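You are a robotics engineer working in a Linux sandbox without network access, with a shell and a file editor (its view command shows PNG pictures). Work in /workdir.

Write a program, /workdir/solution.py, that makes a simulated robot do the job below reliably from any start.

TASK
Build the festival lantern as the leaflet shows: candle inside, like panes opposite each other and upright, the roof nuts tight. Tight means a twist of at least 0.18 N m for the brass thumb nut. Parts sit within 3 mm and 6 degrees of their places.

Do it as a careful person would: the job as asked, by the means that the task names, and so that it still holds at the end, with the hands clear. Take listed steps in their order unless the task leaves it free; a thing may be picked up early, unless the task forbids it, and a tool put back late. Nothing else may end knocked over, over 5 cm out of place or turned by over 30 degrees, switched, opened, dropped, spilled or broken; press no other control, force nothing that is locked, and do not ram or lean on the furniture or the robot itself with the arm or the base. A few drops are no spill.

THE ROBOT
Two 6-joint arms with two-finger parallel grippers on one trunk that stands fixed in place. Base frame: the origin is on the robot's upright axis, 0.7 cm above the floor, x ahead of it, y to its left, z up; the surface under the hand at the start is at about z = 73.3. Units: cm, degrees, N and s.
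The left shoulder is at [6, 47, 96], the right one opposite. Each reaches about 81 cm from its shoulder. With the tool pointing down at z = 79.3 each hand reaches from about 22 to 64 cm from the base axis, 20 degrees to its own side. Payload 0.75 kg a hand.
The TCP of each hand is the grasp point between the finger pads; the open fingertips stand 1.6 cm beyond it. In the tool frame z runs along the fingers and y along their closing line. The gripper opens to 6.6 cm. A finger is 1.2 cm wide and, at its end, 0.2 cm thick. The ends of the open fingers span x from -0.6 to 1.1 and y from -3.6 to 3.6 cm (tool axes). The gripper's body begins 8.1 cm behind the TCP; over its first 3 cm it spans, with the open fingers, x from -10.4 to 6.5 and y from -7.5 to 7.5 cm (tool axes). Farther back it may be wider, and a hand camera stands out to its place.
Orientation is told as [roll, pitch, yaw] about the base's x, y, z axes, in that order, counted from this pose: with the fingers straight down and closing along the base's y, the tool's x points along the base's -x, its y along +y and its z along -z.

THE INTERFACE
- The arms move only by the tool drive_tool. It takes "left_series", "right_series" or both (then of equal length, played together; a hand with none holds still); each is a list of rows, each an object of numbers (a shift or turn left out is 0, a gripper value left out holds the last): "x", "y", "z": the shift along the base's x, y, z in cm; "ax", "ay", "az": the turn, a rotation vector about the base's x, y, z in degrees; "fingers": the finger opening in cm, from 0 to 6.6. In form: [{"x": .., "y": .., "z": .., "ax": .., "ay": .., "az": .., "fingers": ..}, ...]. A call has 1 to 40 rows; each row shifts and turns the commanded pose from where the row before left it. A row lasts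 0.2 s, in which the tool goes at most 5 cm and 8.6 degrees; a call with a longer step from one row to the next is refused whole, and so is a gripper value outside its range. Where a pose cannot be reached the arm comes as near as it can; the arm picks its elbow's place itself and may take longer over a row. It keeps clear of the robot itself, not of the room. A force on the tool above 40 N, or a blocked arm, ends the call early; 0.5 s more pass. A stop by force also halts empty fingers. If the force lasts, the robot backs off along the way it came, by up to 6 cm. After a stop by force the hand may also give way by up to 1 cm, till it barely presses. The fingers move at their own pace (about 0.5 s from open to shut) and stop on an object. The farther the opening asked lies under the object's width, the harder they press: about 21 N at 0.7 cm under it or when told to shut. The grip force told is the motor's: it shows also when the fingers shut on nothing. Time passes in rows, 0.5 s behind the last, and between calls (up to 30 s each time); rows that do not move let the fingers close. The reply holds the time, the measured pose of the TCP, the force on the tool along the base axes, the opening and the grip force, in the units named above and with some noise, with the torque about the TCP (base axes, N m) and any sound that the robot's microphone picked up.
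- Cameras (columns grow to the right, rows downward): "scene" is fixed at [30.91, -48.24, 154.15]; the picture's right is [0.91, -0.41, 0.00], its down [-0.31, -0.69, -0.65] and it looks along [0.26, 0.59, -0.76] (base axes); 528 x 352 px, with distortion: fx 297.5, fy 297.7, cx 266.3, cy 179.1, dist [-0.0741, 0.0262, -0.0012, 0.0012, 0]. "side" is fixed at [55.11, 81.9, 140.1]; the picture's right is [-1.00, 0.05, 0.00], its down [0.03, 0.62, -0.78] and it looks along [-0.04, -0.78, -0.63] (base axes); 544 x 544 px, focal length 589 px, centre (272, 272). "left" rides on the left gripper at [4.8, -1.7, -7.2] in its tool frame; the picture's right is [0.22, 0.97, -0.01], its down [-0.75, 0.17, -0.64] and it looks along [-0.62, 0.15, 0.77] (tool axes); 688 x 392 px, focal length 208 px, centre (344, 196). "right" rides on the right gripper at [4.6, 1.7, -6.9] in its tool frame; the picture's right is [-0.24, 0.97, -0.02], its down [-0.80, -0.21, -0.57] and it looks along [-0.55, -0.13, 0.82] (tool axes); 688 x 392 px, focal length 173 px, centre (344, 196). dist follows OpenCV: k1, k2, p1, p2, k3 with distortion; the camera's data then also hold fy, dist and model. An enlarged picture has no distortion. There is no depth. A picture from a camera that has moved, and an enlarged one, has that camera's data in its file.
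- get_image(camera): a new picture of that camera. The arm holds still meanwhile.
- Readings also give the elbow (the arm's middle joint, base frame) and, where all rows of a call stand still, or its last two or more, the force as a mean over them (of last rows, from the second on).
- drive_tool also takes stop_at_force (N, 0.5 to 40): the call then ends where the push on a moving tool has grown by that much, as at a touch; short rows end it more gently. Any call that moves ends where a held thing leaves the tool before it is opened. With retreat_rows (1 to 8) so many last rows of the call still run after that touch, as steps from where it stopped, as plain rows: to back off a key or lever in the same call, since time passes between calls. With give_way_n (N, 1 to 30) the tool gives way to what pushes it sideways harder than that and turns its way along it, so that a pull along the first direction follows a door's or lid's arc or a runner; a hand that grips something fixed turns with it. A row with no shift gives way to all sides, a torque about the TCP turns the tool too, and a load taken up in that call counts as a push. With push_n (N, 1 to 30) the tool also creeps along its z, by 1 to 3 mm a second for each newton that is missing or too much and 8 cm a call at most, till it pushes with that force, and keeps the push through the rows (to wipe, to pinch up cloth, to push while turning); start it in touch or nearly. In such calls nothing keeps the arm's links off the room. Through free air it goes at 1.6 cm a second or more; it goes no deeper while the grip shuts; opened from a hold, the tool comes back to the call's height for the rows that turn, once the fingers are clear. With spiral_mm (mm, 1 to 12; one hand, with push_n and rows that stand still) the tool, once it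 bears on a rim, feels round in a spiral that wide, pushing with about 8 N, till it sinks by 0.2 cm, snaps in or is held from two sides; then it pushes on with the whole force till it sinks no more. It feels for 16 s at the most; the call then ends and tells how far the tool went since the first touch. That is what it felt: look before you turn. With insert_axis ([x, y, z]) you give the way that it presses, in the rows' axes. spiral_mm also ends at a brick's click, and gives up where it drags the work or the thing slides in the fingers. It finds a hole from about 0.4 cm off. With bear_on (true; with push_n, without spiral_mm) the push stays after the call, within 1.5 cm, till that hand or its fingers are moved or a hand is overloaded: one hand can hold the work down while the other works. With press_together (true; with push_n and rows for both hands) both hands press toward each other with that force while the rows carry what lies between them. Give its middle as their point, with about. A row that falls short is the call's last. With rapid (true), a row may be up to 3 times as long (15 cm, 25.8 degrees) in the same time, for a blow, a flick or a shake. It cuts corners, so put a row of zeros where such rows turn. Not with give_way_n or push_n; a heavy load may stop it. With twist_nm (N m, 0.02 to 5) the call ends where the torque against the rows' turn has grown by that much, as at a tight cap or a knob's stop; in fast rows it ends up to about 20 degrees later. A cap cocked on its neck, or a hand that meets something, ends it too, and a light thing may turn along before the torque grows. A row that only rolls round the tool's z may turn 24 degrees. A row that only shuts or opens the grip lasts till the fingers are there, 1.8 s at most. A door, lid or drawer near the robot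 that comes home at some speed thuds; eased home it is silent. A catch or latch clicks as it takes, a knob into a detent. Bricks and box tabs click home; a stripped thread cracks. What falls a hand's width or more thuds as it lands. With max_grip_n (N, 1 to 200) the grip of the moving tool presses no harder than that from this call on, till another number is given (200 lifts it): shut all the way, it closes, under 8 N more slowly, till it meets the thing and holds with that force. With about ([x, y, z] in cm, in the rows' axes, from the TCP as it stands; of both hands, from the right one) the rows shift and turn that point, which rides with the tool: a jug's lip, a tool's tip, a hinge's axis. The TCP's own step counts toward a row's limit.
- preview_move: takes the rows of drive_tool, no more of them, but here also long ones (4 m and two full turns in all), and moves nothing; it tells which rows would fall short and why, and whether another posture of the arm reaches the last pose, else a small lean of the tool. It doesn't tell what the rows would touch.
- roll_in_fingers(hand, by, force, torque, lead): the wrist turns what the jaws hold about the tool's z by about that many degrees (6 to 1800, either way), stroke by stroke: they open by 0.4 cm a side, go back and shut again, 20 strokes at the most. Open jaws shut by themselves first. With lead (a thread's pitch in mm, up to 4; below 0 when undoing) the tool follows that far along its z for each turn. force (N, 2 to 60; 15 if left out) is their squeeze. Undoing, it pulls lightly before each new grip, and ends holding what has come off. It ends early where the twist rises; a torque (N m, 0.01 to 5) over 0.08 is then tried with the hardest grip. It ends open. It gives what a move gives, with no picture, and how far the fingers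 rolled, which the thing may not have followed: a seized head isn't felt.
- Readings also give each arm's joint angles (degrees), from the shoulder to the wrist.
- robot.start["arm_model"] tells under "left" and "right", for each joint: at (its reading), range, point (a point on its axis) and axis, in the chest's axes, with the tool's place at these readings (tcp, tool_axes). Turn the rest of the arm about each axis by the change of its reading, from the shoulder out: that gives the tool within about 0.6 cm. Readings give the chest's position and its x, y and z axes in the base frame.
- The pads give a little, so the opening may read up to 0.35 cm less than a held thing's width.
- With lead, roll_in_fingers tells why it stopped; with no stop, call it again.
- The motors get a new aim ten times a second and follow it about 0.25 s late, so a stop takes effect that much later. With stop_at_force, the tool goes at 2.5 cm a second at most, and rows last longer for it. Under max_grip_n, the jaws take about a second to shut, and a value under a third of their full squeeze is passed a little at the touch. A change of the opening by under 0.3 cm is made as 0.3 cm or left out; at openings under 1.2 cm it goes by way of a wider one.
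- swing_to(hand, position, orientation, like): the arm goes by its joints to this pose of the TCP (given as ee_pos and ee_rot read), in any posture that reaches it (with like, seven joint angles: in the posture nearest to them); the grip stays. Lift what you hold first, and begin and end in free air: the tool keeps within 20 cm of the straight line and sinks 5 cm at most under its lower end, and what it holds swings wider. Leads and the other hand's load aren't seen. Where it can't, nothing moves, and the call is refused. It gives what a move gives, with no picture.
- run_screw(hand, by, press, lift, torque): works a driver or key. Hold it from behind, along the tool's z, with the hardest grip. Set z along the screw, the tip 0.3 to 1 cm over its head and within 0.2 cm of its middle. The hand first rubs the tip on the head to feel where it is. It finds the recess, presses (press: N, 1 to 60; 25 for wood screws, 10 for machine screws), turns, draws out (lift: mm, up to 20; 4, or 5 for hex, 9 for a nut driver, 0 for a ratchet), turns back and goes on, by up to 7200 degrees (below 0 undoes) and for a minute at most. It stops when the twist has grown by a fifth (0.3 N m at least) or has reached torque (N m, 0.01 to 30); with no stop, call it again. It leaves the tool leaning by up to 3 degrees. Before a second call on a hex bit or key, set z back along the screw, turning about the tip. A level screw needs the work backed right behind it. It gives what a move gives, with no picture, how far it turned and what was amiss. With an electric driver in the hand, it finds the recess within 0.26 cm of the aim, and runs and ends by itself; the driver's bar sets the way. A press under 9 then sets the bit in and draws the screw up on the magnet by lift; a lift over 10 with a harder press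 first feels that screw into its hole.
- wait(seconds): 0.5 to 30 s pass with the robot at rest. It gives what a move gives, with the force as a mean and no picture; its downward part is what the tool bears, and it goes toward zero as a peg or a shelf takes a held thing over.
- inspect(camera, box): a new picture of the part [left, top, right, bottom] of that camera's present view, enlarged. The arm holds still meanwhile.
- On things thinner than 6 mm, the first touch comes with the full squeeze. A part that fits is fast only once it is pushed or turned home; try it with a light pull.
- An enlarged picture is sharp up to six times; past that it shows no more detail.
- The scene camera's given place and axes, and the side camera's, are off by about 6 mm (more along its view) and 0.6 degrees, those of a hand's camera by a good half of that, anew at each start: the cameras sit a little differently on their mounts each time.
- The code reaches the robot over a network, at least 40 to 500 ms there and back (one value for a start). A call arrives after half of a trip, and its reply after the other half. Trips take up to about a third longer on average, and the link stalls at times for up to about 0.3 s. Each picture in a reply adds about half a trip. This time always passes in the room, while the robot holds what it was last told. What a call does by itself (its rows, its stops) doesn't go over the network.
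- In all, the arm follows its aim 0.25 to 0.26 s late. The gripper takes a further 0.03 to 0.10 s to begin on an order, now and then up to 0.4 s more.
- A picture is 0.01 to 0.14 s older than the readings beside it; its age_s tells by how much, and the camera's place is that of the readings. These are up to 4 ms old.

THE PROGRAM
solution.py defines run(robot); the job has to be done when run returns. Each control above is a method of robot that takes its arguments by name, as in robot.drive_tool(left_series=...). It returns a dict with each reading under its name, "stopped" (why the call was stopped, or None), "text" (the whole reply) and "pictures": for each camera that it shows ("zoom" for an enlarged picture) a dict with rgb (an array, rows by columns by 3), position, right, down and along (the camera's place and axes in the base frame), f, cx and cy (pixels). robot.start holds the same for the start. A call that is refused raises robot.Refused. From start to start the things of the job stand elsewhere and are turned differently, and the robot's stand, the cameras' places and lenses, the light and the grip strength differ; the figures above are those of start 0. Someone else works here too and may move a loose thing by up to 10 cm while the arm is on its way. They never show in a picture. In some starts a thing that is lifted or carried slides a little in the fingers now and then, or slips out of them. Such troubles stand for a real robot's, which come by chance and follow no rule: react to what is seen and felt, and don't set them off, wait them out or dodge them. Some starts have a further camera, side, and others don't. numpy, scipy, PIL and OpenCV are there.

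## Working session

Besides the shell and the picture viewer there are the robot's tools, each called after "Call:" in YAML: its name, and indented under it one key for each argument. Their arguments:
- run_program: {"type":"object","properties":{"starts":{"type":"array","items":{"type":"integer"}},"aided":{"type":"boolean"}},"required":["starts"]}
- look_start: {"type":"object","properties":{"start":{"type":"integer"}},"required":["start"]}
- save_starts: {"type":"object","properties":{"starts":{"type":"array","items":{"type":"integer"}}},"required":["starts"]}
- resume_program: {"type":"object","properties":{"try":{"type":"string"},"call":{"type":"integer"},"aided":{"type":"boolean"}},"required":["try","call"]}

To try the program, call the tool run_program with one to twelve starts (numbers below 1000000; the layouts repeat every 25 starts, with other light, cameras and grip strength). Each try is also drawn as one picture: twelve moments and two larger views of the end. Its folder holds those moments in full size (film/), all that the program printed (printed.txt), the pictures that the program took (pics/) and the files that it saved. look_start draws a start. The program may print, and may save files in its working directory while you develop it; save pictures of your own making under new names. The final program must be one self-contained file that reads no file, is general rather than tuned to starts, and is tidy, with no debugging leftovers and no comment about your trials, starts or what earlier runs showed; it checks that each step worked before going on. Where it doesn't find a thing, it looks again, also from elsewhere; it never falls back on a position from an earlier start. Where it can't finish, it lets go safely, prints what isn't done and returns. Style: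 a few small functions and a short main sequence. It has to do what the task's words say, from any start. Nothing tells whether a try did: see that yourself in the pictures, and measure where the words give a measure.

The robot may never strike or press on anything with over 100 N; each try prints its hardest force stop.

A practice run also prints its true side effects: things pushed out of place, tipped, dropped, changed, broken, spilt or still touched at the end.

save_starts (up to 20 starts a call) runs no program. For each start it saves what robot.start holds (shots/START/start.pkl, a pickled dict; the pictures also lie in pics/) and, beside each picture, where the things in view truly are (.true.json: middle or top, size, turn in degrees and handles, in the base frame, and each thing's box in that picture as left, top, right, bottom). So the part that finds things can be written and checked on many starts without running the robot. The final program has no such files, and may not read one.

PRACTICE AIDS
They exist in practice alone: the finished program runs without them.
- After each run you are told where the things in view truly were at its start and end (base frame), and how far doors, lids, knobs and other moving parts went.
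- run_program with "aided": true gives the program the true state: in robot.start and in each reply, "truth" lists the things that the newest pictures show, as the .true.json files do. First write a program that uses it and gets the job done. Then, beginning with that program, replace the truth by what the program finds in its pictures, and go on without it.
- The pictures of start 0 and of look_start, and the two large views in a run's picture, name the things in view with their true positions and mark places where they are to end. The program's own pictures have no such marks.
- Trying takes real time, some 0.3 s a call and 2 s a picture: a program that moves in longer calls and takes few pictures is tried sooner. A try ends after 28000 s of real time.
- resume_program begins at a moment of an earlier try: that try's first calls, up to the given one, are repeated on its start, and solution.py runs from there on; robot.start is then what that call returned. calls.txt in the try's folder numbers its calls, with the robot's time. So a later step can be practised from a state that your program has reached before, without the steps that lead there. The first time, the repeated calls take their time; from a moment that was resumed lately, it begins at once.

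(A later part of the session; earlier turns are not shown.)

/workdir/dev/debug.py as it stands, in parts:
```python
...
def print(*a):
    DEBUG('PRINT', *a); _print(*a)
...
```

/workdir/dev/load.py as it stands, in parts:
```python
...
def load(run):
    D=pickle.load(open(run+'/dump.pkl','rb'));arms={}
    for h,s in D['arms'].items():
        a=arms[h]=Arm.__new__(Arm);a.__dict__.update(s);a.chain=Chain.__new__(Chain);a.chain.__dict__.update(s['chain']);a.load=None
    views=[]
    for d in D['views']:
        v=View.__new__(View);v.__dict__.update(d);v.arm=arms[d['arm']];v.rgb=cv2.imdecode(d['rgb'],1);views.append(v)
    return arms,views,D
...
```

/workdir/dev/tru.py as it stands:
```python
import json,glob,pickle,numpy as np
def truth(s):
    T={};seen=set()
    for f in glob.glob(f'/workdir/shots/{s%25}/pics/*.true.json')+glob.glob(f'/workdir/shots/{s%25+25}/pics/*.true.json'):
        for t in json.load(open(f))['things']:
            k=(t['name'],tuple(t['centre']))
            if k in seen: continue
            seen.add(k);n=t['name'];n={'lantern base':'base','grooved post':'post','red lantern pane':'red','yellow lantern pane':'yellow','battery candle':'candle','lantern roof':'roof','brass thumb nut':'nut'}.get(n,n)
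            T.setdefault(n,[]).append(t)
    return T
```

```bash
cd /workdir && cat src/a_core.py src/b_arm.py
```

```text
"""Builds the festival lantern with two soft arms and their hand cameras.

Poses are 4 x 4 matrices in the base frame; lengths are in cm and angles in degrees.
"""
import contextlib
import copy
import itertools
from collections import Counter
from dataclasses import dataclass, field, replace
from functools import cached_property

import cv2
import numpy as np
from scipy import fft, ndimage, sparse
from scipy.spatial import ConvexHull, KDTree
from scipy.spatial.transform import Rotation


class Failure(Exception):
    """A step that could not be done."""


class OutOfReach(Failure):
    """A move that no hand can make."""


# ---------------------------------------------------------------- poses and fitting

def pose(shift=(0, 0, 0), turn=(0, 0, 0)):
    matrix = np.eye(4)
    matrix[:3, :3] = cv2.Rodrigues(np.radians(np.asarray(turn, float)))[0]
    matrix[:3, 3] = shift
    return matrix


def frame(axes, origin):
    return pose(origin, Rotation.from_matrix(np.transpose(axes)).as_rotvec(degrees=True))


def upright(position, yaw=0.0):
    return pose(position, (0, 0, yaw))


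def raised(matrix, height):
    return pose((0, 0, height)) @ matrix


def inverse(matrix):
    return np.linalg.inv(matrix)


def carry(matrix, points):
    return np.asarray(points, float) @ matrix[:3, :3].T + matrix[:3, 3]


def nudged(matrix, step):
    """The pose shifted by step[:3] and turned about its own origin by step[3:]."""
    return pose(matrix[:3, 3] + step[:3], step[3:6]) @ pose(-matrix[:3, 3]) @ matrix


def step_between(start, end):
    turn = Rotation.from_matrix(end[:3, :3] @ start[:3, :3].T).as_rotvec(degrees=True)
    return np.r_[end[:3, 3] - start[:3, 3], turn]


def yaw_of(matrix):
    return np.degrees(np.arctan2(matrix[1, 0], matrix[0, 0]))


def tilt_of(matrix):
    return np.degrees(np.arccos(np.clip(matrix[2, 2], -1, 1)))


def wrapped(angle, period=360):
    return (angle + period / 2) % period - period / 2


def length(vectors):
    return np.linalg.norm(vectors, axis=-1)


def unit(vectors):
    return vectors / (length(vectors)[..., None] + 1e-12)


FINGERS_DOWN = pose(turn=(0, 180, 0))


def hand_pose(position, heading, lean=0.0, roll=0.0):
    """Fingers down, then leaning so that they point a little along the heading."""
    return upright(position, heading) @ pose(turn=(0, -lean, 0)) @ pose(turn=(0, 0, roll)) @ FINGERS_DOWN


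def slopes(function, x, step=1e-3):
    """The value of a function and its Jacobian."""
    value = function(x)
    return value, np.stack([(function(x + d) - value) / step for d in np.eye(len(x)) * step], -1)


def fit_step(x, misfit, jacobian, weights, spread):
    """One weighted Gauss-Newton step on unknowns that lie within about `spread` of zero."""
    normal = jacobian.T @ (jacobian * weights[:, None]) + np.diag(spread ** -2.0)
    return x - np.linalg.solve(normal, jacobian.T @ (misfit * weights) + x * spread ** -2.0)


# ---------------------------------------------------------------- the arms

class Chain:
    """The kinematics of one arm: waist, shoulder, elbow, forearm roll, wrist and hand roll."""

    def __init__(self, start, side):
        model = start["arm_model"][side]
        shoulder, elbow, wrist = np.array(model["point"])[[1, 3, 5]]
        self.shoulder = shoulder + start["chest position"]
        self.upper, self.fore, self.hand = length(np.diff([shoulder, elbow, wrist, model["tcp"]], axis=0))
        self.crook = np.degrees(np.arctan2(length((elbow - shoulder)[:2]), (elbow - shoulder)[2])) - model["at"][1]
        self.limits = np.delete(model["range"], 2, axis=0)

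    def forward(self, angles):
        waist, shoulder, elbow, forearm, wrist, roll = angles
        return (upright(self.shoulder, waist) @ pose(turn=(0, shoulder + self.crook, 0))
                @ pose((0, 0, self.upper), (0, elbow - self.crook, 0)) @ upright((0, 0, self.fore), forearm)
                @ pose(turn=(0, wrist, 0)) @ upright((0, 0, self.hand), roll))

    def solve(self, tool):
        """The joint angles, elbow up, for a pose of the tool; out of reach, those of the stretched arm."""
        x, y, z = wrist = carry(tool, (0, 0, -self.hand)) - self.shoulder
        bend = np.arccos(min(1, (wrist @ wrist - self.upper ** 2 - self.fore ** 2) / (2 * self.upper * self.fore)))
        rise = np.arctan2(np.hypot(x, y), z) - np.arctan2(np.sin(bend), self.upper / self.fore + np.cos(bend))
        waist, rise, bend = np.degrees([np.arctan2(y, x), rise, bend])
        hand = pose(turn=(0, -rise - bend, 0)) @ pose(turn=(0, 0, -waist)) @ tool
        forearm = wrapped(np.degrees(np.arctan2(hand[1, 2], hand[0, 2])), 180)
        hand = pose(turn=(0, 0, -forearm)) @ hand
        pitch, roll = np.degrees(np.arctan2([hand[0, 2], hand[1, 0]], [hand[2, 2], hand[1, 1]]))
        return np.array([waist, rise - self.crook, bend + self.crook, forearm, pitch, roll])

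    def allows(self, angles):
        """Whether a posture keeps off the joints' ends, the stretched elbow and the straight wrist."""
        return (angles[2] > 30 and abs(angles[3]) < 75 and angles[4] > 10
                and np.all((angles > self.limits[:, 0] + 3) & (angles < self.limits[:, 1] - 3)))


def camera_pose(picture):
    return frame([picture["right"], picture["down"], picture["along"]], picture["position"])


class View:
    """A picture from a hand's camera."""

    def __init__(self, arm, picture):
        self.arm, self.gap, self.rgb = arm, arm.gap, np.ascontiguousarray(picture["rgb"])
        self.focal, self.centre = picture["f"], np.array([picture["cx"], picture["cy"]])
        self.angles = arm.chain.solve(camera_pose(picture) @ inverse(arm.told_seat))
        self.camera = arm.camera(self.angles)
        self.size = np.array(self.rgb.shape[1::-1])

    @property
    def tool(self):
        return self.camera @ inverse(self.arm.seat)

    def project(self, points):
        local = carry(inverse(self.camera), points)
        return local[..., :2] / np.maximum(local[..., 2:], 0.5) * self.focal + self.centre - 0.5

    def lay(self, pixels, z):
        """Where the pixels' rays meet the level z."""
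        rays = np.c_[(pixels + 0.5 - self.centre) / self.focal, np.ones(len(pixels))] @ self.camera[:3, :3].T
        return self.camera[:2, 3] + rays[:, :2] * (z - self.camera[2, 3]) / np.minimum(rays[:, 2:], -1e-3)

    def shows(self, pixels, margin=2):
        return np.all((pixels > margin) & (pixels < self.size - 1 - margin), axis=-1)

    @cached_property
    def edges(self):
        """The picture's edge points, to be looked up by place and direction, and how marked each is."""
        smooth = cv2.GaussianBlur(np.sqrt(self.rgb + np.float32(8)), (0, 0), 0.7 + self.focal / 1500)
        dx, dy = cv2.Scharr(smooth, -1, 1, 0) / 32, cv2.Scharr(smooth, -1, 0, 1) / 32
        dx, dy = (2 * d - d.mean(2, keepdims=True) for d in (dx, dy))
        tensor = ((dx + 1j * dy) ** 2).sum(2)
        strength = np.sqrt(np.abs(tensor))
        floor = max(0.03, 3 * np.median(strength))
        row, column = np.nonzero(strength > floor)
        angle = np.angle(tensor[row, column]) / 2
        pixels, normals = np.c_[column, row], np.c_[np.cos(angle), np.sin(angle)]
        before, peak, after = (ndimage.map_coordinates(strength, (pixels + k * normals).T[::-1], order=1)
                               for k in (-1, 0, 1))
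        keep = (peak > before) & (peak > after)
        shift = (after - before)[keep] / (4 * peak - 2 * before - 2 * after)[keep]
        points = pixels[keep] + shift[:, None] * normals[keep]
        return KDTree(self.keyed(points, normals[keep])), np.minimum(1, np.sqrt(peak[keep] / (4 * floor)))

    def keyed(self, pixels, normals):
        x, y = normals[..., :1], normals[..., 1:]
        return np.concatenate([pixels, (x * x - y * y) * self.focal / 80, 2 * x * y * self.focal / 80], -1)


class Arm:
    """One arm: goes to true poses in spite of the sag and the friction of its joints.

    `hold` is the pose of its load in the tool's frame; without a load, that of the middle of the pads.
    """

    def __init__(self, robot, side):
        self.robot, self.side, self.sign = robot, side, 1 if side == "left" else -1
        self.chain = Chain(robot.start, side)
        self.lens = robot.start["pictures"][side]
        model = robot.start["arm_model"][side]
        tool = frame(model["tool_axes"], np.add(model["tcp"], robot.start["chest position"]))
        self.told_seat = inverse(tool) @ camera_pose(self.lens)
        self.correct(np.zeros(15))
        self.note(robot.start)
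        self.sag = np.array([0, -0.8, -0.6, 0, 0, 0])
        self.friction = np.array([0.1, 0.72, 0.35, 0.1, 0.1, 0.1])
        self.load, self.hold = None, PAD
        self.renew_order()

    def correct(self, errors):
        """Takes into account the errors of the joints' zeros, of the camera's seat and of the arm's place."""
        self.errors = errors
        self.zeros, self.seat = errors[:6], pose(errors[6:9], errors[9:12]) @ self.told_seat
        middle = hand_pose((48, 25 * self.sign, 95), 0)
        slip = self.chain.forward(self.chain.solve(middle) + self.zeros) - middle
        self.place = pose(errors[12:] - slip[:3, 3])

    def note(self, reply):
        turn = Rotation.from_euler("xyz", reply[f"{self.side}_ee_rot"], degrees=True).as_rotvec(degrees=True)
        self.angles = self.chain.solve(pose(reply[f"{self.side}_ee_pos"], turn) @ FINGERS_DOWN)
        self.gap, self.reply = reply[f"{self.side}_finger_gap"], reply
        self.push, self.twist = reply[f"{self.side}_ft_force"][2], reply[f"{self.side}_wrist_torque"][2]

    @property
    def tool(self):
        return self.place @ self.chain.forward(self.angles + self.zeros)

    def camera(self, angles):
        return self.place @ self.chain.forward(angles + self.zeros) @ self.seat

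    def bearing(self, point):
        return np.degrees(np.arctan2(point[1] - self.chain.shoulder[1], point[0] - self.chain.shoulder[0]))

    def distance(self, point):
        return length(point[:2] - self.chain.shoulder[:2])

    def posture(self, goal):
        """The joints' readings that truly put the tool at the goal."""
        return self.chain.solve(inverse(self.place) @ goal) - self.zeros

    def eased(self, goal, most=45):
        """The goal, tipped toward the shoulder about the load's foot till it is within reach; else None."""
        foot = (goal @ self.hold)[:3, 3]
        hinge = upright(foot, self.bearing(foot))
        tipped = (hinge @ pose(turn=(0, -angle, 0)) @ inverse(hinge) @ goal for angle in range(most + 1))
        return next((tool for tool in tipped if self.chain.allows(self.posture(tool))), None)

    def renew_order(self):
        """Gives the arm an absolute order where it stands, for the rows of later calls to count from."""
        self.order = self.angles + self.sag
        goal = self.chain.forward(self.order) @ FINGERS_DOWN
        turn = Rotation.from_matrix(goal[:3, :3]).as_euler("xyz", degrees=True)
        self.note(self.robot.swing_to(hand=self.side, position=goal[:3, 3].tolist(), orientation=turn.tolist()))

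    def drive(self, orders, fingers=None, **options):
        """Sends joint orders as rows of tool steps."""
        leap = np.abs(orders[0] - self.order).max()
        orders = [*np.linspace(self.order, orders[0], int(leap / 3) + 2)[1:], *orders[1:]]
        for first in range(0, len(orders), 40):
            part = orders[first:first + 40]
            tools = [self.chain.forward(order) for order in [self.order, *part]]
            rows = [dict(zip(("x", "y", "z", "ax", "ay", "az"), step_between(a, b).tolist()))
                    for a, b in zip(tools, tools[1:])]
            if fingers is not None:
                rows[0]["fingers"] = float(min(fingers, OPEN))
            self.note(self.robot.drive_tool(**{f"{self.side}_series": rows}, **options))
            self.order = np.array(part[-1])
            TRACE(self, rows, None)
            if why := self.reply["stopped"] or np.abs(self.order - self.angles)[:5].max() > 10 and "it was held up":
                self.renew_order()
                raise Failure(f"the {self.side} arm was stopped: {why}")

    def set_fingers(self, opening, **options):
        self.drive([self.order], opening, **options)

    def follow(self, postures, pace=1.3, fingers=None, free=True):
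        """Glides through the postures, leading each joint by its friction; in free air it learns the sag."""
        path = np.array([self.angles, *postures])
        tools = [self.chain.forward(angles) for angles in path]
        steps = np.array([step_between(a, b) for a, b in zip(tools, tools[1:])])
        cost = np.r_[0, np.cumsum(np.maximum(length(steps[:, :3]) / 1.9, length(steps[:, 3:]) / 3.6) + 1e-6)]
        count = int(cost[-1] / pace) + 4
        timing = (1 - np.cos(np.linspace(0, np.pi, count + 1))) / 2 * cost[-1]
        aims = np.transpose([np.interp(timing, cost, joint) for joint in path.T])
        ways = np.tanh(np.diff(aims, axis=0) / np.diff(timing)[:, None] * min(cost[-1], 1) / 0.08)
        self.drive(aims[1:] + self.sag + self.friction * ways, fingers)
        if free:
            self.sag += 0.4 * np.clip(path[-1] - self.angles, -1.5, 1.5)

    def line(self, start, goal):
        """The postures along a straight way."""
        step = step_between(start, goal)
        count = int(max(length(step[:3]), length(step[3:]) / 4)) + 2
        tools = [self.eased(nudged(start, step * share)) for share in np.linspace(0, 1, count)]
        if any(tool is None for tool in tools):
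            raise Failure(f"the {self.side} hand cannot reach {goal[:3, 3].round()}")
        return [self.posture(tool) for tool in tools]

    def move(self, goal, pace=0.35, **how):
        self.follow(self.line(self.tool, goal)[1:], pace, **how)

    def above(self, tool, ceiling):
        return raised(tool, max(0, ceiling - (tool @ self.hold)[2, 3]))

    def travel(self, goal, ceiling):
        """Rises till the load is above the ceiling, swings over the goal and comes down to it; an empty hand opens."""
        if length(step_between(self.tool, goal)) < 3:
            return
        top, over = self.above(self.tool, ceiling), self.above(goal, ceiling)
        descent = self.line(over, goal)
        if top[2, 3] > self.tool[2, 3] + 0.5:
            self.move(top, pace=0.9)
        self.follow(np.linspace(self.angles, descent[0], 30)[1:], fingers=None if self.load else OPEN)
        if over[2, 3] > goal[2, 3]:
            self.follow(descent[1:], pace=0.9)

    def look(self, around=None):
        """A new picture; enlarged to the given points, if any."""
        if around is not None:
            local = carry(inverse(self.camera(self.angles)), around)
            pixels = local[:, :2] / np.maximum(local[:, 2:], 0.5) * self.lens["f"] + [self.lens["cx"], self.lens["cy"]]
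            size = np.array(self.lens["rgb"].shape[1::-1])
            low, high = np.clip([pixels.min(0) - 8, pixels.max(0) + 8], 0, size)
            half = size / 2 * max(0.2, *((high - low) / size))
            if half[0] < 0.45 * size[0]:
                middle = np.clip((low + high) / 2, half, size - half)
                box = [int(round(v)) for v in (*(middle - half), *(middle + half))]
                return View(self, self.robot.inspect(camera=self.side, box=box)["pictures"]["zoom"])
        return View(self, self.robot.get_image(camera=self.side)["pictures"][self.side])

    def stand(self, station, ceiling):
        """Goes above the ceiling to a station that is given for the left hand and mirrored for the right."""
        x, y, z, heading, lean, roll = station
        goal = hand_pose((x, y * self.sign, z), heading * self.sign, lean, roll * self.sign)
        self.travel(self.above(goal, ceiling), ceiling)


OPEN, PAD = 6.6, pose((0.37, 0, 1))
PARK = (30, 44, 102, 0, 20, 0)
STATIONS = [(44, 50, 101, -15, 20, -15), (58, 50, 100, -50, 20, -40), (59, 34, 100, -15, 20, 10),
            (46, 32, 101, 20, 5, 0), (51, 17, 100, 15, 28, 55), (36, 20, 99, 10, 22, 0), (49, 7, 100, -35, 32, 15),
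            (38, 1, 99, -30, 30, 35), (28, 10, 104, -45, 5, 0), (42, 27, 99, -30, 35, 0),
            (50, 26, 100, -70, 10, -45), (36, 24, 100, -100, 5, 0), (24, 22, 100, -45, 5, 0),
            (28, 36, 100, -60, -5, 0), PARK]
```

```bash
cd /workdir && cat src/d_shapes.py src/e_fit.py; cat exp/pane.py; cat dev/resume.py; cat dev/build.sh; cat dev/debug.py
```

```text
# ---------------------------------------------------------------- shapes

def box(x, y=None):
    return np.array([(1, -1), (1, 1), (-1, 1), (-1, -1)]) * (x, x if y is None else y)


def disc(radius, sides=24, phase=0.0):
    angles = (np.arange(sides) + phase) * 2 * np.pi / sides
    return radius * np.c_[np.cos(angles), np.sin(angles)]


class Solid:
    """A body spanned by outlines at rising heights.

    Its `edges` are rows of: point, direction, the normals of the two faces that meet there.
    Its `planes` bound its convex hull; a hollow one is a bore, which hides nothing.
    """

    def __init__(self, *levels, at=(0, 0), hollow=False, spacing=0.4):
        rings = np.array([np.c_[outline + np.array(at), np.full(len(outline), z)] for outline, z in levels])
        rings = rings[:, ::-1] if hollow else rings
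        ahead = np.roll(rings, -1, 1)
        sides = unit(np.cross(ahead[:-1] - rings[:-1], rings[1:] - rings[:-1]))
        up = np.broadcast_to([0.0, 0, 1], sides[:1].shape)
        faces = np.concatenate([-up, sides, up])
        across = np.stack([rings, ahead, faces[:-1], faces[1:]], 2).reshape(-1, 4, 3)
        along = np.stack([rings[:-1], rings[1:], np.roll(sides, 1, 1), sides], 2).reshape(-1, 4, 3)
        edges = []
        for a, b, first, second in across[-len(rings[0]):] if hollow else np.concatenate([across, along]):
            count = max(1, round(length(b - a) / spacing))
            edges += [(a + (b - a) * (k + 0.5) / count, unit(b - a), first, second) for k in range(count)]
        self.edges, self.corners = np.array(edges), rings.reshape(-1, 3)
        self.planes = None if hollow else np.unique(ConvexHull(self.corners).equations.round(5), axis=0)


class Shape:
    """Solids that look the same after a turn by `period` (0 if round) and have a telling rim at the height `rim`."""

    def __init__(self, *solids, rim=0.0, period=0):
        self.rim, self.period = rim, period
        self.edges = np.concatenate([solid.edges for solid in solids])
        self.corners = np.concatenate([solid.corners for solid in solids])
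        self.hulls = [solid.planes for solid in solids if solid.planes is not None]
        self.height, self.radius = self.corners[:, 2].max(), length(self.corners[:, :2]).max()

    def joined(self, other, at):
        """This shape with another one built on at the given pose."""
        both, edges = copy.copy(self), other.edges @ at[:3, :3].T
        edges[:, 0] += at[:3, 3]
        both.edges, both.corners = np.r_[self.edges, edges], np.r_[self.corners, carry(at, other.corners)]
        both.hulls = self.hulls + [planes @ inverse(at) for planes in other.hulls]
        return both

    def clearance(self, placed, points):
        """About how far the nearest of the points lies outside this shape, so placed."""
        local = carry(inverse(placed), points).T
        return min((planes[:, :3] @ local + planes[:, 3:]).max(0).min(initial=99) for planes in self.hulls)

    def hides(self, placed, eye, points, margin=-0.03):
        """Which points this shape, so placed, hides from the eye."""
        eye, points = carry(inverse(placed), eye), carry(inverse(placed), points)
        hidden = np.zeros(len(points), bool)
        for planes in self.hulls:
            rates = planes[:, :3] @ (points - eye).T + 1e-9
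            crossings = (margin - planes @ np.r_[eye, 1])[:, None] / rates
            hidden |= np.where(rates < 0, crossings, 0).max(0) < np.where(rates > 0, crossings, 1).min(0)
        return hidden


# The parts at their usual size; the lantern's scale is measured.
RODS, FLOOR, POST_HEIGHT, EAVES = box(5.5), 2.2, 11.5, 0.6
GROOVED = np.concatenate([np.array([(1.1, -1.1), (1.1, -0.25), (0.7, -0.25), (0.7, 0.25), (1.1, 0.25)])
                          @ pose(turn=(0, 0, -angle))[:2, :2] for angle in range(0, 360, 90)])
BASE = Shape(Solid((box(7.8), 0), (box(7.8), 1.1), (box(7.2), FLOOR)),
             Solid((disc(2.42), FLOOR), (disc(2.42), 3.1)), Solid((disc(2.12), FLOOR), (disc(2.12), 3.1), hollow=True),
             *[Solid((box(0.4), FLOOR), (box(0.4), 12.85), (box(0.27), 13.5), at=rod) for rod in RODS],
             *[Solid((disc(0.3, 12), 13.5), (disc(0.3, 12), 15.05), (disc(0.21, 12), 15.2), at=rod, spacing=0.15)
               for rod in RODS], rim=FLOOR, period=90)
POST = Shape(Solid((GROOVED, 0), (GROOVED, POST_HEIGHT), spacing=0.2),
             Solid((box(0.43), 0), (box(0.43), POST_HEIGHT), hollow=True, spacing=0.2), rim=POST_HEIGHT, period=90)
PANE = Shape(Solid((box(4.72, 0.2), 0), (box(4.72, 0.2), 11.4), spacing=0.2), rim=11.4, period=180)
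CANDLE = Shape(Solid((disc(1.88, 32), 0), (disc(1.88, 32), 5.5)),
               Solid((disc(0.3, 12), 5.5), (disc(0.43, 12), 6.2), (disc(0.08, 12), 7.3)), rim=5.5)
ROOF = Shape(Solid((box(7.8), 0), (box(7.8), EAVES)),
             *[Solid((disc(0.37, 12), 0), (disc(0.37, 12), EAVES), at=rod, hollow=True) for rod in RODS],
             Solid((disc(4.1, 8, 0.5), EAVES), (disc(4.1, 8, 0.5), 0.87)),
             Solid((disc(1.12), 3.85), (disc(1.12), 5.45), (disc(0.98), 5.75), (disc(0.6), 5.95), (disc(0.1), 6)),
             rim=EAVES, period=90)
NUT = Shape(Solid((disc(1.25, 32), 0), (disc(1.25, 32), 1.2), (disc(0.6, 32), 1.72), (disc(0.1, 32), 1.85)), rim=1.2)
FINGER = Shape(Solid((box(1.87, 0.9) + (0, 1.35), -3.4), (box(0.5, 0.05) + (0.37, 0.05), 1.55)),
               Solid((box(3.5, 2.5) + (-1, 3), -9), (box(2.65, 1.1) + (0.15, 1.65), -5), (box(2.3, 1) + (0.3, 1.45), -3.8)))
BOARD = Shape(Solid((box(11.5, 12), 0), (box(11.5, 12), 1)))
WRIST = Shape(Solid((box(9, 8) - (2, 0), -20), (box(9, 8) - (2, 0), -8)),
              Solid((box(2.5, 4.3) + (5, 0), -8), (box(2.5, 4.3) + (5, 0), -5.3)))


# ---------------------------------------------------------------- fitting shapes to pictures

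@dataclass(eq=False)
class Part:
    """A thing of the job; its pose is that of the middle of its foot."""

    name: str
    shape: Shape
    pose: np.ndarray
    scale: float = 1.0
    pivot: np.ndarray = field(default_factory=pose)
    origin: np.ndarray = None

    @property
    def placed(self):
        return self.pose * [self.scale, self.scale, self.scale, 1]

    def changed(self, step):
        """Shifted, turned and grown by the seven numbers of the step, which count in the pivot's axes."""
        change = self.pivot @ pose(step[:3], step[3:6]) @ inverse(self.pivot)
        return replace(self, pose=self.pose @ change, scale=self.scale + step[6])

    @property
    def corners(self):
        return carry(self.placed, self.shape.corners)

    @property
    def points(self):
        return carry(self.placed, self.shape.edges[::2, 0])

    @property
    def spot(self):
        return self.pose[:2, 3]

    def covers(self, spot):
        """Whether nothing else can stand at the spot."""
        return self.shape.clearance(self.placed, [(*spot, self.pose[2, 3] + 0.3)]) < 1.1


def finger_poses(gap):
    return [np.diag([1, side, 1, 1]) @ pose((0, gap / 2, 0)) for side in (1, -1)]


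def behind_fingers(view, points):
    return np.any([FINGER.hides(view.tool @ finger, view.camera[:3, 3], points, 0.1)
                   for finger in finger_poses(view.gap)], axis=0)


class Outline:
    """The edges of a part that one view can show, and how they move in its picture with a step of the part."""

    def __init__(self, part, view, others, most):
        eye, chance = view.camera[:3, 3], np.random.default_rng(0)
        point, direction, first, second = part.shape.edges.transpose(1, 0, 2)
        sight = unit(carry(inverse(part.placed), eye) - point)
        facing = np.sort([(first * sight).sum(1), (second * sight).sum(1)], axis=0)
        seen = (facing[1] > 0) & ((facing[0] < 0) | ((first * second).sum(1) < 0.75))
        world = carry(part.placed, point)
        seen &= view.shows(view.project(world)) & (length(np.cross(sight, direction)) > chance.random(len(seen)))
        seen[seen] = ~behind_fingers(view, world[seen])
        for other in [part, *others]:
            seen[seen] = ~other.shape.hides(other.placed, eye, world[seen])
        chosen = chance.permutation(np.flatnonzero(seen))[:most]
        self.view, self.pixel = view, length(world[chosen] - eye) / view.focal
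        self.pixels, self.slopes = slopes(lambda step: view.project(carry(part.changed(step).placed, point[chosen])),
                                          np.zeros(7))
        ahead = view.project(carry(part.placed, (point + 0.01 * direction)[chosen]))
        self.normals = unit(ahead - self.pixels)[:, ::-1] * (1, -1)

    def match(self, steps, tolerance):
        """After each step, for each edge: the way to the picture's nearest like edge, its slopes, and how it fits."""
        pixels = self.pixels[:, None] + (self.slopes @ steps.T).transpose(0, 2, 1)
        normals = np.broadcast_to(self.normals[:, None], pixels.shape)
        tree, marked = self.view.edges
        apart, nearest = tree.query(self.view.keyed(pixels, normals), eps=0.3)
        width = np.maximum(tolerance / self.pixel, 0.7)[:, None]
        across = ((tree.data[nearest, :2] - pixels) * normals).sum(2) / width
        loose = apart / (2 * width + self.view.focal / 250)
        rates = np.einsum("nk,nkj->nj", self.normals, self.slopes) / width
        return across, rates, marked[nearest] / (1 + across ** 2 + loose ** 4)


def polish(outlines, steps, centre, spread, tolerances):
    """Lets the steps lay the outlines on the pictures' edges; gives the best one and the share of edges it meets."""
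    for tolerance in tolerances:
        across, rates, fits = map(np.concatenate, zip(*(outline.match(steps, tolerance) for outline in outlines)))
        best = np.argsort(-fits.sum(0))[:1 + len(steps) // 2]
        weighted = (0.3 * fits.T[best, None]) ** 2 * rates.T
        pull = weighted @ across.T[best, :, None] + ((centre - steps[best]) / spread ** 2)[..., None]
        steps = steps[best] + np.linalg.solve(weighted @ rates + np.diag(spread ** -2), pull)[..., 0]
    return steps[0], fits[:, best[0]].sum() / (len(fits) + 5)


def fit(part, views, spread, others=(), tries=300):
    """The part as the views show it, within about `spread` of its present pose, and the share of its edges seen."""
    spread, centre = np.maximum(spread, 1e-4), np.zeros(7)
    others = [other for other in others if other is not part]
    for most, count, reach, tolerances in [(300, tries, 1, (0.3, 0.25, 0.2, 0.15, 0.1, 0.07, 0.05, 0.05)),
                                           (600, tries // 8, 0.4, (0.15, 0.1, 0.07, 0.05, 0.05)),
                                           (2000, 1, 0, (0.06, 0.04, 0.03, 0.03, 0.05))]:
        outlines = [Outline(part, view, others, most // len(views)) for view in views]
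        steps = np.random.default_rng(0).uniform(-reach, reach, (count, 7)) * spread
        step, agreement = polish(outlines, steps * np.tanh(np.arange(count) / 5)[:, None], centre, spread, tolerances)
        part, centre = part.changed(step), centre - step
    return part, agreement

DEPTH,OUT=10.4,0.0
KINDS['yellow pane'].grasp=DEPTH
def pick_up(bench, arm, part, grasp):
    reach_for(bench, arm, part, grasp)
    T=arm.tool
    cant = np.cross(arm.tool[:3, 1], (part.pose @ grasp)[:3, 1])
    squared = nudged(arm.tool @ PAD, np.r_[0, 0, 0, unit(cant) * np.degrees(np.arcsin(length(cant)))])
    arm.set_fingers(0)
    out=pose(OUT*np.cross(cant,(0,0,1)));DEBUG(out[:3,3])
    for h in (0,.5,1,1.5,2,2.5): arm.move(out@raised(T,h),free=False)
    arm.load, arm.hold = part, PAD @ inverse(squared) @ part.pose
    arm.hold[1, 3] = 0
    part.origin, part.pivot = part.pose, pose((inverse(arm.hold) @ PAD)[:3, 3])
    grip(arm, part)
# usage: resume.py RUN STEP [count]  -> builds solution.py that goes on from that checkpoint
import sys,pickle,zlib,base64,os,numpy as np
r,k=sys.argv[1],int(sys.argv[2]);count=int(sys.argv[3]) if len(sys.argv)>3 else 99
c=pickle.load(open(f'/workdir/runs/{r}/check.pkl','rb'))[k];c.setdefault('done',k)
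for a in c['arms']: a['lens']=dict(a['lens'],rgb=a['lens']['rgb']*0);a['reply']={x:y for x,y in a['reply'].items() if x!='pictures'}
for p in c['parts']: p.pop('shape')
c['clutter']=np.float16(c['clutter'])
call=[l.split()[0] for l in open(f'/workdir/runs/{r}/calls.txt') if l[0].isdigit() and abs(float(l.split()[1])-c['t'])<.35][0]
open('/tmp/preset.py','w').write('''
import zlib,base64
_C=pickle.loads(zlib.decompress(base64.b64decode(%r)))
def _run(robot):
    b=Bench.__new__(Bench);b.arms=[]
    for s in _C['arms']:
        a=Arm.__new__(Arm);a.__dict__.update(s);a.chain=Chain.__new__(Chain);a.chain.__dict__.update(s['chain']);a.load=None;a.robot=robot;b.arms.append(a)
    P=[Part(**p,shape=BOARD if p['name']=='board' else KINDS[p['name']].shape) for p in _C['parts']]
    b.lantern,b.board,*b.loose=P;b.table,b.clutter,b.done,b.surveys,b.mishaps=_C['table'],np.float32(_C['clutter']),_C['done'],1,(Failure,robot.Refused)
    b.lantern.shape=built(b.done)
    if 'experiment' in globals(): return experiment(robot,b)
    for _ in LEAFLET[b.done:][:%d]:
        if %r: persist(b,mount_next)
        else: mount_next(b)
    b.stand_back()
'''%(base64.b64encode(zlib.compress(pickle.dumps(c))),count,'P' in os.environ))
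os.system('/workdir/dev/build.sh /tmp/preset.py '+os.environ.get('EXP',''));print('try',r,'call',call)
#!/bin/bash
cd /workdir; cat src/*.py dev/debug.py "$@" > solution.py && python3 -m py_compile solution.py && echo built


import pickle, time, os, traceback
np.set_printoptions(suppress=True, precision=2, linewidth=200)
_LOG, _VIEWS, _FITS, _CHECK, _SHAPES = [], [], [], [], {}
def DEBUG(*a):
    _LOG.append(' '.join(('%.2f' % x if isinstance(x, float) else str(x)) for x in a))
_print = print
def print(*a):
    DEBUG('PRINT', *a); _print(*a)
def TRACE(arm, rows, options):
    r = arm.reply
    extra = [l for l in r['text'].split('\n') if not l.startswith(('time', 'left', 'right', 'chest', 'stops so'))]
    _LOG.append('    %s t%.1f %s n%d %s lag%s gap %.2f %.0fN F%s %s %s %s' % ('!' if extra or r['stopped'] else '.', r['time'], arm.side[0], len(rows), arm.tool[:3, 3], arm.order - arm.sag - arm.angles, arm.gap, r[arm.side + '_finger_force'], r[arm.side + '_ft_force'], 'T%.2f' % arm.twist, 'STOPPED ' + r['stopped'] if r['stopped'] else '', extra or ''))
_vi = View.__init__
def _v(self, arm, picture):
    _vi(self, arm, picture); self.n = len(_VIEWS); _LOG.append('    . view %d %s f=%.0f' % (self.n, arm.side, self.focal))
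    _VIEWS.append(dict(arm=arm.side, gap=self.gap, rgb=cv2.imencode('.png', self.rgb)[1], focal=self.focal, centre=self.centre, angles=self.angles, size=self.size, n=self.n, camera=self.camera)); _ARMS[arm.side] = arm
View.__init__ = _v
_ARMS = {}
def arm_state(a):
    return copy.deepcopy({k: v for k, v in a.__dict__.items() if k not in ('robot', 'chain', 'load')} | dict(chain=a.chain.__dict__))
def dump(**more):
    open('debug.txt', 'w').write('\n'.join(_LOG) + '\n')
    pickle.dump(dict(fits=_FITS, arms={h: arm_state(a) for h, a in _ARMS.items()}, views=_VIEWS, **more), open('dump.pkl', 'wb'))
    pickle.dump(_CHECK, open('check.pkl', 'wb'))
_fit = fit
def _pd(p): return dict(p.__dict__, shape=p.shape.__dict__)
def fit(part, views, spread, others=(), *a, **k):
    new, score = _fit(part, views, spread, others, *a, **k)
    for v in views: _VIEWS[v.n]['camera'] = v.camera
    _FITS.append((_pd(part), [v.n for v in views], spread, [_pd(o) for o in others if o is not part], _pd(new), score))
    _LOG.append('    . fit %d' % (len(_FITS) - 1))
    return new, score
def CHECKPOINT(bench, name):
    t = max(a.reply['time'] for a in bench.arms); DEBUG('== step', len(_CHECK), name, 't', t, 'real', int(time.time() - _T0))
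    _CHECK.append(dict(t=t, arms=[arm_state(a) for a in bench.arms], parts=[_pd(p) for p in bench.parts], table=getattr(bench, 'table', 0), clutter=getattr(bench, 'clutter', 0), done=bench.done))
_run = run
def run(robot):
    global _T0
    _T0 = time.time()
    try: _run(robot)
    except Exception: print(traceback.format_exc()[-900:])
    finally: DEBUG('real', int(time.time() - _T0)); dump()
```

```bash
cd /workdir && ls runs | tail -15; ls runs/046_start17 runs/046_start17/film; cat dev/brief.py
```

```text
041_start0
042_start0
042_start11
042_start13
042_start14
042_start15
042_start17
042_start20
042_start21
043_start0
043_start14
043_start21
044_start17
045_start17
046_start17
runs/046_start17:
calls.txt
check.pkl
debug.txt
dump.pkl
film
film.png
pics
printed.txt
solution.py

runs/046_start17/film:
00_1324s.png
01_1324s.png
02_1324s.png
03_1324s.png
04_1324s.png
05_1324s.png
06_1378s.png
07_1378s.png
08_1378s.png
09_1378s.png
10_1378s.png
11_1378s.png
import sys,re
for r in sys.argv[1:]:
    print('#####',r);out=[]
    for l in open(f'/workdir/runs/{r}/debug.txt'):
        w=l.split()
        if not w: continue
        if l.startswith('== step'): print(' '.join(out));out=[w[2]+' '+w[3][:3]+':']
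        elif l.startswith('    !') and not re.search(r"\['stops so far[^']*'\]",l): out.append('!'+l[l.rfind("['"):].strip()[2:70]+'!')
        elif w[0]=='plan': out.append(re.sub(r'.* (l|r)(?:eft|ight) .*cost (\d+)\S* lean (\d+).*\n',r'\1\2/\3',l))
        elif w[0]=='measure': out.append(w[1][0]+re.search(r' 0(\.\d\d) ',l).group(1))
        elif w[0]=='WIDE': out.append('WIDE'+w[1])
        elif w[0]=='seated':
            v=[float(x) for x in l[l.index('[')+1:l.index(']')].split()];out.append('SEAT%s(%.2f,%.2f)'%(re.search(r' 0(\.\d\d) ',l).group(1),(v[0]**2+v[1]**2)**.5,v[2]))
        elif w[0]=='stroke': out.append('~')
        elif w[0]=='PRINT': out.append('<'+' '.join(w[1:])[:60]+'>')
        elif w[0]=='real': out.append(l.strip())
    print(' '.join(out))
```

View /workdir/runs/046_start17/film.png

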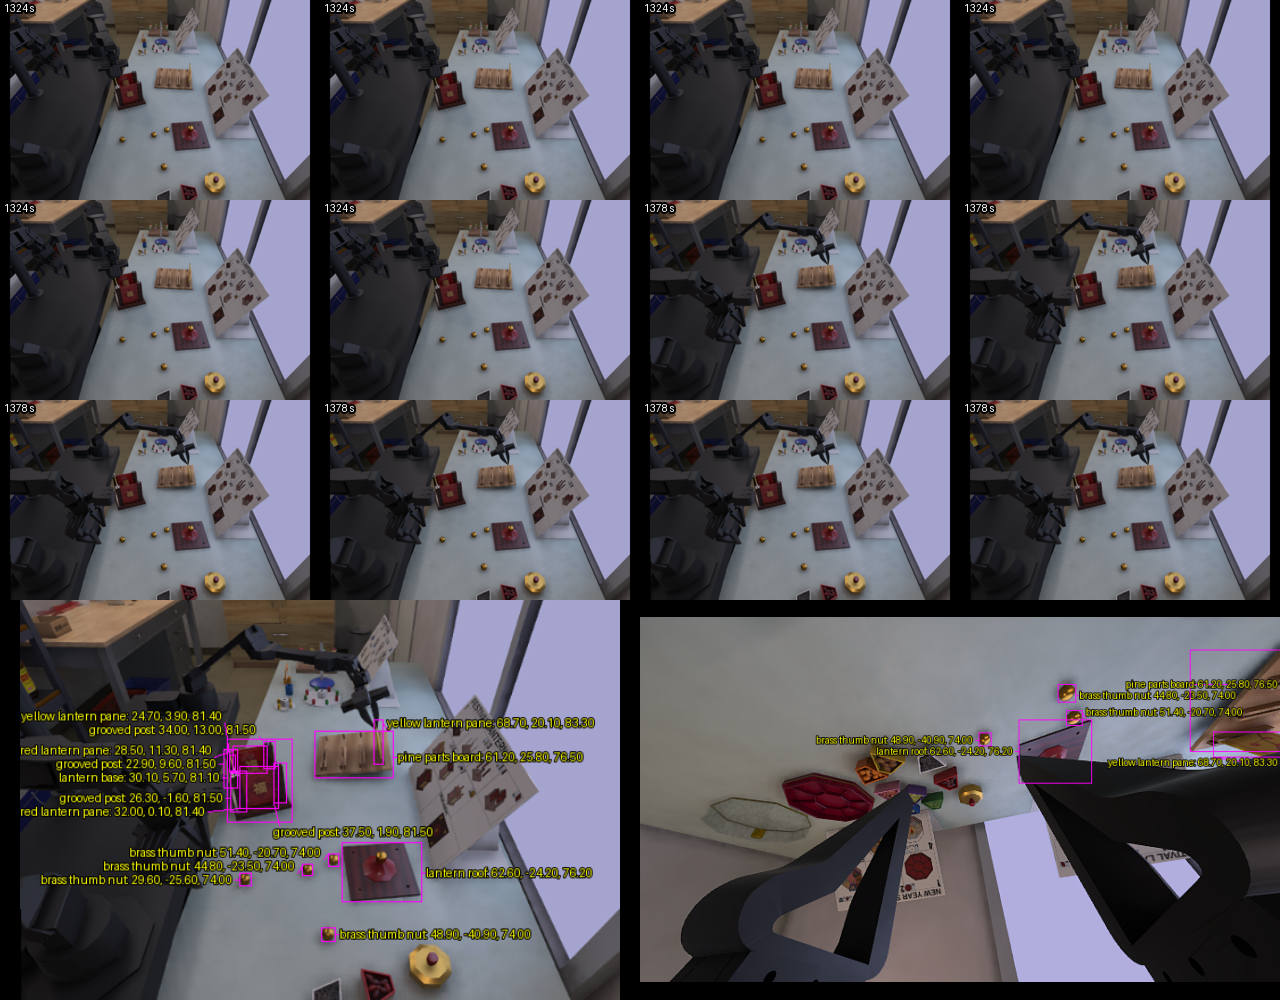

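```bash
cd /workdir && cat runs/046_start17/debug.txt | cut -c1-220 | tail -40; cat dev/tplan.py; cat dev/load.py; python3 -c "
import json
d=json.load(open('shots/17/pics/000_scene.true.json'))
print(json.dumps(d)[:3000])"
```

```text
    . fit 1
  measure yellow pane 0.62 [-0.    0.03 -0.12  0.35 -0.13  0.  ] [68.43 20.02 73.74]
    . t1350.2 l n8 [68.24 19.93 88.94] lag[-0.05  0.83 -0.44 -0.18  0.06 -0.11] gap 2.89 0N F[-6.5, 2.2, -0.7] T0.02  
    . view 2 left f=331
    . fit 2
    . fit 3
  measure yellow pane 0.64 [-0.01  0.03 -0.01  0.07 -0.02  0.  ] [68.46 20.02 73.73]
    . t1353.3 l n6 [68.08 19.87 87.07] lag[ 0.11 -0.67 -0.77  0.08  0.55 -0.06] gap 2.89 0N F[11.6, -4.7, -1.5] T-0.02  
    . t1355.5 l n6 [68.32 19.96 87.62] lag[ 0.08 -0.03  0.28 -0.34 -0.32  0.08] gap 2.89 0N F[-5.3, 2.2, -1.9] T0.00  
    . t1357.7 l n6 [68.27 19.83 86.26] lag[ 0.12 -0.63  0.3  -0.12 -0.06  0.18] gap 2.89 0N F[0.3, -0.3, -1.4] T0.01  
    . t1359.9 l n6 [68.28 19.77 85.92] lag[ 0.11 -0.75  0.83  0.05 -0.47  0.03] gap 2.89 0N F[8.6, -3.8, -0.3] T0.01  
  at grasp [  0.01  -0.1    0.23 -12.01 -27.58  -0.07] -0.30
    . t1361.3 l n1 [68.24 19.65 86.  ] lag[ 0.1  -0.63  0.54  0.4  -0.25  0.03] gap 0.78 33N F[2.1, -1.5, 0.6] T-0.06  
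[ 0. -0.  0.]
    . t1363.0 l n4 [68.27 19.64 85.98] lag[ 0.06  0.85 -0.67  0.34  0.49  0.01] gap 0.78 33N F[-0.2, 0.7, 4.8] T-0.15  
    . t1364.8 l n4 [68.23 19.71 86.03] lag[ 0.1   0.27 -0.44  0.19  0.27  0.38] gap 0.78 33N F[-8.1, 2.6, 0.0] T-0.02  
    . t1366.9 l n5 [68.26 19.81 86.49] lag[ 0.07 -1.12 -0.28 -0.08  0.13  0.85] gap 0.73 33N F[11.7, -4.1, -0.3] T-0.01  
    . t1368.8 l n5 [68.14 19.82 86.76] lag[-0.02 -1.26 -0.3   0.13 -0.17  0.64] gap 0.70 33N F[-1.1, 0.4, -3.0] T-0.02  
    . t1370.8 l n5 [68.09 19.79 86.9 ] lag[-0.07 -1.98  0.59  0.33 -0.84  0.58] gap 0.70 33N F[-3.6, 0.3, -3.8] T0.10  
    . t1373.0 l n6 [67.96 19.81 87.06] lag[ 0.02 -1.33 -0.64  0.29  0.24  0.67] gap 0.68 33N F[12.0, -4.9, -1.2] T0.01  
    . t1374.2 l n1 [67.96 19.81 87.06] lag[ 0.05 -1.36 -0.56  0.17  0.18  0.72] gap 0.68 33N F[12.5, -5.4, -1.6] T0.01  
  grip yellow pane 0.68 0.42
    ! t1377.0 l n13 [66.69 20.25 89.17] lag[ 0.01 -9.8  -2.7   0.28  2.29  0.38] gap 0.46 33N F[1.2, -0.1, -1.2] T-0.05 STOPPED stopped in row 10 (left hand): the force on the tool passed its limit at 40 N (the readings 
PRINT File "solution.py", line 1168, in insert
    arm.travel(raised(goal, entry + 3), bench.ceiling)
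    ~~~~~~~~~~^^^^^^^^^^^^^^^^^^^^^^^^^^^^^^^^^^^^^^^^
  File "solution.py", line 319, in travel
    self.move(top, pace=0.9)
    ~~~~~~~~~^^^^^^^^^^^^^^^
  File "solution.py", line 307, in move
    self.follow(self.line(self.tool, goal)[1:], pace, **how)
    ~~~~~~~~~~~^^^^^^^^^^^^^^^^^^^^^^^^^^^^^^^^^^^^^^^^^^^^^
  File "solution.py", line 293, in follow
    self.drive(aims[1:] + self.sag + self.friction * ways, fingers)
    ~~~~~~~~~~^^^^^^^^^^^^^^^^^^^^^^^^^^^^^^^^^^^^^^^^^^^^^^^^^^^^^
  File "solution.py", line 278, in drive
    raise Failure(f"the {self.side} arm was stopped: {why}")
<run_path>.Failure: the left arm was stopped: stopped in row 10 (left hand): the force on the tool passed its limit at 40 N (the readings are from after the stop); the commanded pose is now the measured one

real 33
exec(open('/workdir/dev/load.py').read())
import time
class Fake:
    Refused=KeyError
    def __init__(s,st): s.start=st
    def swing_to(s,**k): return s.start
def fake_bench(s):
    b=Bench(Fake(pickle.load(open(f'/workdir/shots/{s}/start.pkl','rb'))));T=truth(s);k=T['base'][0]['size'][0]/15.6
    b.lantern=Part('base',BASE,tp(T['base'][0]),k);b.table=b.lantern.pose[2,3];b.clutter=np.zeros(MAP_CELLS)
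    for n,m in(('candle','candle'),('post','post'),('red','red pane'),('yellow','yellow pane'),('roof','roof'),('nut','nut')):
        for t in T.get(n,[]):
            if all(length(p.spot-t['centre'][:2])>1 for p in b.loose): b.loose.append(Part(m,KINDS[m].shape,tp(t),k))
    b.board=Part('board',BOARD,tp(T['pine parts board'][0]),k) if 'pine parts board' in T else board_under(b.loose)
    return b
if __name__=='__main__':
  for s in map(int,sys.argv[1:]):
    out=[];t0=time.time()
    def DEBUG(*a):
        if a[0]=='plan': out.append('%s%s:%d/%d'%(a[1][:2],a[2][0].upper(),a[7]+.5,a[5]))
        if a[0]=='drag': out.append('drag %.0f %s lean%.0f ->%s turn %.0f nuts%d room %.1f walls%d'%(a[1],a[2][0],a[4],a[7].round(1),wrapped(a[8]-a[6]),a[9],a[10],a[11]))
    try:
        b=fake_bench(s)
        def aside(p,ko):
            out.append('[aside');a,p,t,g=choose(b,[(a,p,free_spot(b,a,p,ko)) for a in b.arms]);p.pose=t;out.append(str(p.spot)+']')
        arm,g,way,bl=plan_drag(b)
        for n in bl: aside(n,[a[:2,3] for a in way])
        b.lantern.pose=way[-1]
        for name,place in LEAFLET:
            P=[p for p in b.loose if p.name==name]
            if not P: continue
            O=list(itertools.product(b.arms,P,[b.seat(raised(place,THREAD*(name=='nut')))]));e=KINDS[name].entry*P[0].scale
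            try: r=choose(b,O,e)
            except OutOfReach: aside(P[0],[b.lantern.spot]);r=choose(b,O,e)
            b.loose.remove(r[1]);b.lantern.shape=b.lantern.shape.joined(r[1].shape,place)
    except Failure as e: out.append('FAIL '+str(e))
    print(s,' '.join(out),'%.0fs'%(time.time()-t0))
import sys,pickle,os;sys.path.insert(0,'/workdir/dev')
from tru import truth
import glob
for f in sorted(glob.glob('/workdir/src/*.py')): exec(compile(open(f).read(),f,'exec'))
np.set_printoptions(suppress=True,precision=2,linewidth=200)
DEBUG=print
def TRACE(*a): pass
def load(run):
    D=pickle.load(open(run+'/dump.pkl','rb'));arms={}
    for h,s in D['arms'].items():
        a=arms[h]=Arm.__new__(Arm);a.__dict__.update(s);a.chain=Chain.__new__(Chain);a.chain.__dict__.update(s['chain']);a.load=None
    views=[]
    for d in D['views']:
        v=View.__new__(View);v.__dict__.update(d);v.arm=arms[d['arm']];v.rgb=cv2.imdecode(d['rgb'],1);views.append(v)
    return arms,views,D
def tile(ims,cols,out='/tmp/s.png',k=1.0):
    ims=[cv2.resize(i,None,fx=k,fy=k,interpolation=cv2.INTER_AREA) for i in ims];ims+= [ims[0]*0]*(-len(ims)%cols)
    cv2.imwrite(out,np.vstack([np.hstack(ims[i:i+cols]) for i in range(0,len(ims),cols)])[...,::-1])
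def lab(v,im=None):
    im=v.rgb.copy() if im is None else im;cv2.putText(im,str(v.n),(5,22),0,.8,(0,255,0),2);return im
def draw(v,parts,k=1,edges=False,gain=1.0):
    im=cv2.resize(cv2.convertScaleAbs(v.rgb,alpha=gain),None,fx=k,fy=k,interpolation=cv2.INTER_CUBIC)
    if edges:
        for (x,y),m in zip(v.edges[0].data[:,:2],v.edges[1]): im[min(int((y+.5)*k),im.shape[0]-1),min(int((x+.5)*k),im.shape[1]-1)]=(0,255*m,255)
    for p in parts:
        o=Outline(p,v,[q for q in parts if q is not p],3000)
        if len(o.pixels):
          for (x,y),w in zip(o.pixels,o.match(np.zeros((1,7)),.06)[2][:,0]): cv2.circle(im,(int(((x+.5)*k-.5)*16),int(((y+.5)*k-.5)*16)),16,(0,255,0) if w>.4 else (255,0,255),-1,cv2.LINE_AA,4)
    return lab(v,im)
def tp(t): return upright(np.array(t['centre'])-[0,0,t['size'][2]/2],t['yaw'])
def loadc(run,s,flip=False):
    arms,V,D=load(run);E,X=pickle.load(open(f'/workdir/cal/{s}.pkl','rb'))
    for h,a in arms.items():
        if flip: a.chain=Chain(pickle.load(open(f'/workdir/shots/{s}/start.pkl','rb')),h)
        a.correct(E[h])
    for v in V:
        if flip and v.arm.side=='left': v.angles=v.angles*[-1,1,1,-1,1,-1]
        v.camera=v.arm.camera(v.angles)
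    return arms,V,X
def unpd(d):
    sh=Shape.__new__(Shape);sh.__dict__.update(d['shape'])
    for S in (BASE,POST,PANE,CANDLE,ROOF,NUT):
        if S.corners.shape==sh.corners.shape and np.allclose(S.corners,sh.corners,atol=.2): sh=S
    return Part(**dict(d,shape=sh))
def getfit(D,V,i):
    p,vs,sp,ot,new,sc=D['fits'][i];return unpd(p),[V[j] for j in vs],sp,[unpd(o) for o in ot],unpd(new),sc
def draw1(v,p,others,k=1.5,gain=1.5,edges=False):
    im=cv2.resize(cv2.convertScaleAbs(v.rgb,alpha=gain),None,fx=k,fy=k,interpolation=cv2.INTER_CUBIC)
    if edges:
        for (x,y),m in zip(v.edges[0].data[:,:2],v.edges[1]): im[min(int((y+.5)*k),im.shape[0]-1),min(int((x+.5)*k),im.shape[1]-1)]=(0,255*m,255)
    o=Outline(p,v,others,3000)
    if len(o.pixels):
        for (x,y),w in zip(o.pixels,o.match(np.zeros((1,7)),.06)[2][:,0]): cv2.circle(im,(int(((x+.5)*k-.5)*16),int(((y+.5)*k-.5)*16)),20,(0,255,0) if w>.4 else (255,0,255),-1,cv2.LINE_AA,4)
    return lab(v,cv2.resize(im,(int(688*k),int(392*k))))
{"time_s": 0.0, "things": [{"name": "lantern base", "centre": [54.6, -0.3, 81.1], "size": [16.5, 16.5, 16.1], "yaw": -101.0, "tilt": 0, "foot_top_z": [73.0, 89.2], "box": [252, 132, 307, 203]}, {"name": "grooved post", "centre": [51.2, 33.8, 80.2], "size": [2.3, 2.3, 12.2], "yaw": -10.0, "tilt": 0, "foot_top_z": [74.1, 86.3], "box": [263, 99, 270, 128]}, {"name": "grooved post", "centre": [55.4, 36.3, 80.2], "size": [2.3, 2.3, 12.2], "yaw": -40.0, "tilt": 0, "foot_top_z": [74.1, 86.3], "box": [272, 96, 281, 125]}, {"name": "grooved post", "centre": [62.4, 33.6, 80.2], "size": [2.3, 2.3, 12.2], "yaw": 97.0, "tilt": 0, "foot_top_z": [74.1, 86.3], "box": [290, 98, 298, 128]}, {"name": "grooved post", "centre": [70.2, 35.1, 80.2], "size": [2.3, 2.3, 12.2], "yaw": -120.0, "tilt": 0, "foot_top_z":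 [74.1, 86.3], "box": [308, 96, 317, 125]}, {"name": "red lantern pane", "centre": [49.8, 22.4, 80.1], "size": [10.0, 0.4, 12.1], "yaw": -98.0, "tilt": 2, "foot_top_z": [74.1, 86.2], "box": [262, 109, 266, 149]}, {"name": "yellow lantern pane", "centre": [60.0, 20.5, 80.1], "size": [10.0, 0.4, 12.1], "yaw": -85.0, "tilt": 2, "foot_top_z": [74.1, 86.2], "box": [287, 110, 296, 152]}, {"name": "red lantern pane", "centre": [56.1, 21.5, 80.1], "size": [10.0, 0.4, 12.1], "yaw": -98.0, "tilt": 2, "foot_top_z": [74.1, 86.2], "box": [279, 109, 284, 150]}, {"name": "yellow lantern pane", "centre": [68.7, 19.8, 80.1], "size": [10.0, 0.4, 12.1], "yaw": -98.0, "tilt": 2, "foot_top_z": [74.1, 86.2], "box": [312, 111, 318, 152]}, {"name": "battery candle", "centre": [55.3, -39.1, 76.9], "size": [4.0, 4.0, 7.7], "yaw": 66.0, "tilt": 0, "foot_top_z": [73.0, 80.8], "box": [289, 267, 306, 294]}, {"name": "lantern roof", "centre": [62.6, -24.2, 76.2], "size": [16.5, 16.5, 6.4], "yaw": -88.0, "tilt": 0, "foot_top_z": [73.1, 79.4], "box": [283, 213, 353, 265]}, {"name": "brass thumb nut", "centre": [39.5, -7.9, 74.0], "size": [2.6, 2.6, 2.0], "yaw": 132.0, "tilt": 0, "foot_top_z": [73.0, 75.0], "box": [231, 195, 240, 203]}, {"name": "brass thumb nut", "centre": [51.4, -20.7, 74.0], "size": [2.6, 2.6, 2.0], "yaw": 108.0, "tilt": 0, "foot_top_z": [73.0, 75.0], "box": [271, 223, 280, 234]}, {"name": "brass thumb nut", "centre": [44.8, -23.5, 74.0], "size": [2.6, 2.6, 2.0], "yaw": 107.0, "tilt": 0, "foot_top_z": [73.0, 75.0], "box": [248, 232, 257, 242]}, {"name": "brass thumb nut", "centre": [48.9, -40.9, 74.0], "size": [2.6, 2.6, 2.0], "yaw": 43.0, "tilt": 0, "foot_top_z": [73.0, 75.0], "box": [265, 288, 277, 300]}, {"name": "small socket wheel", "centre": [35.9, 67.0, 74.8], "size": [9.0, 9.0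, 3.5], "yaw": -130.0, "tilt": 0, "foot_top_z": [73.1, 76.5], "box": [224, 86, 242, 98]}]}
```

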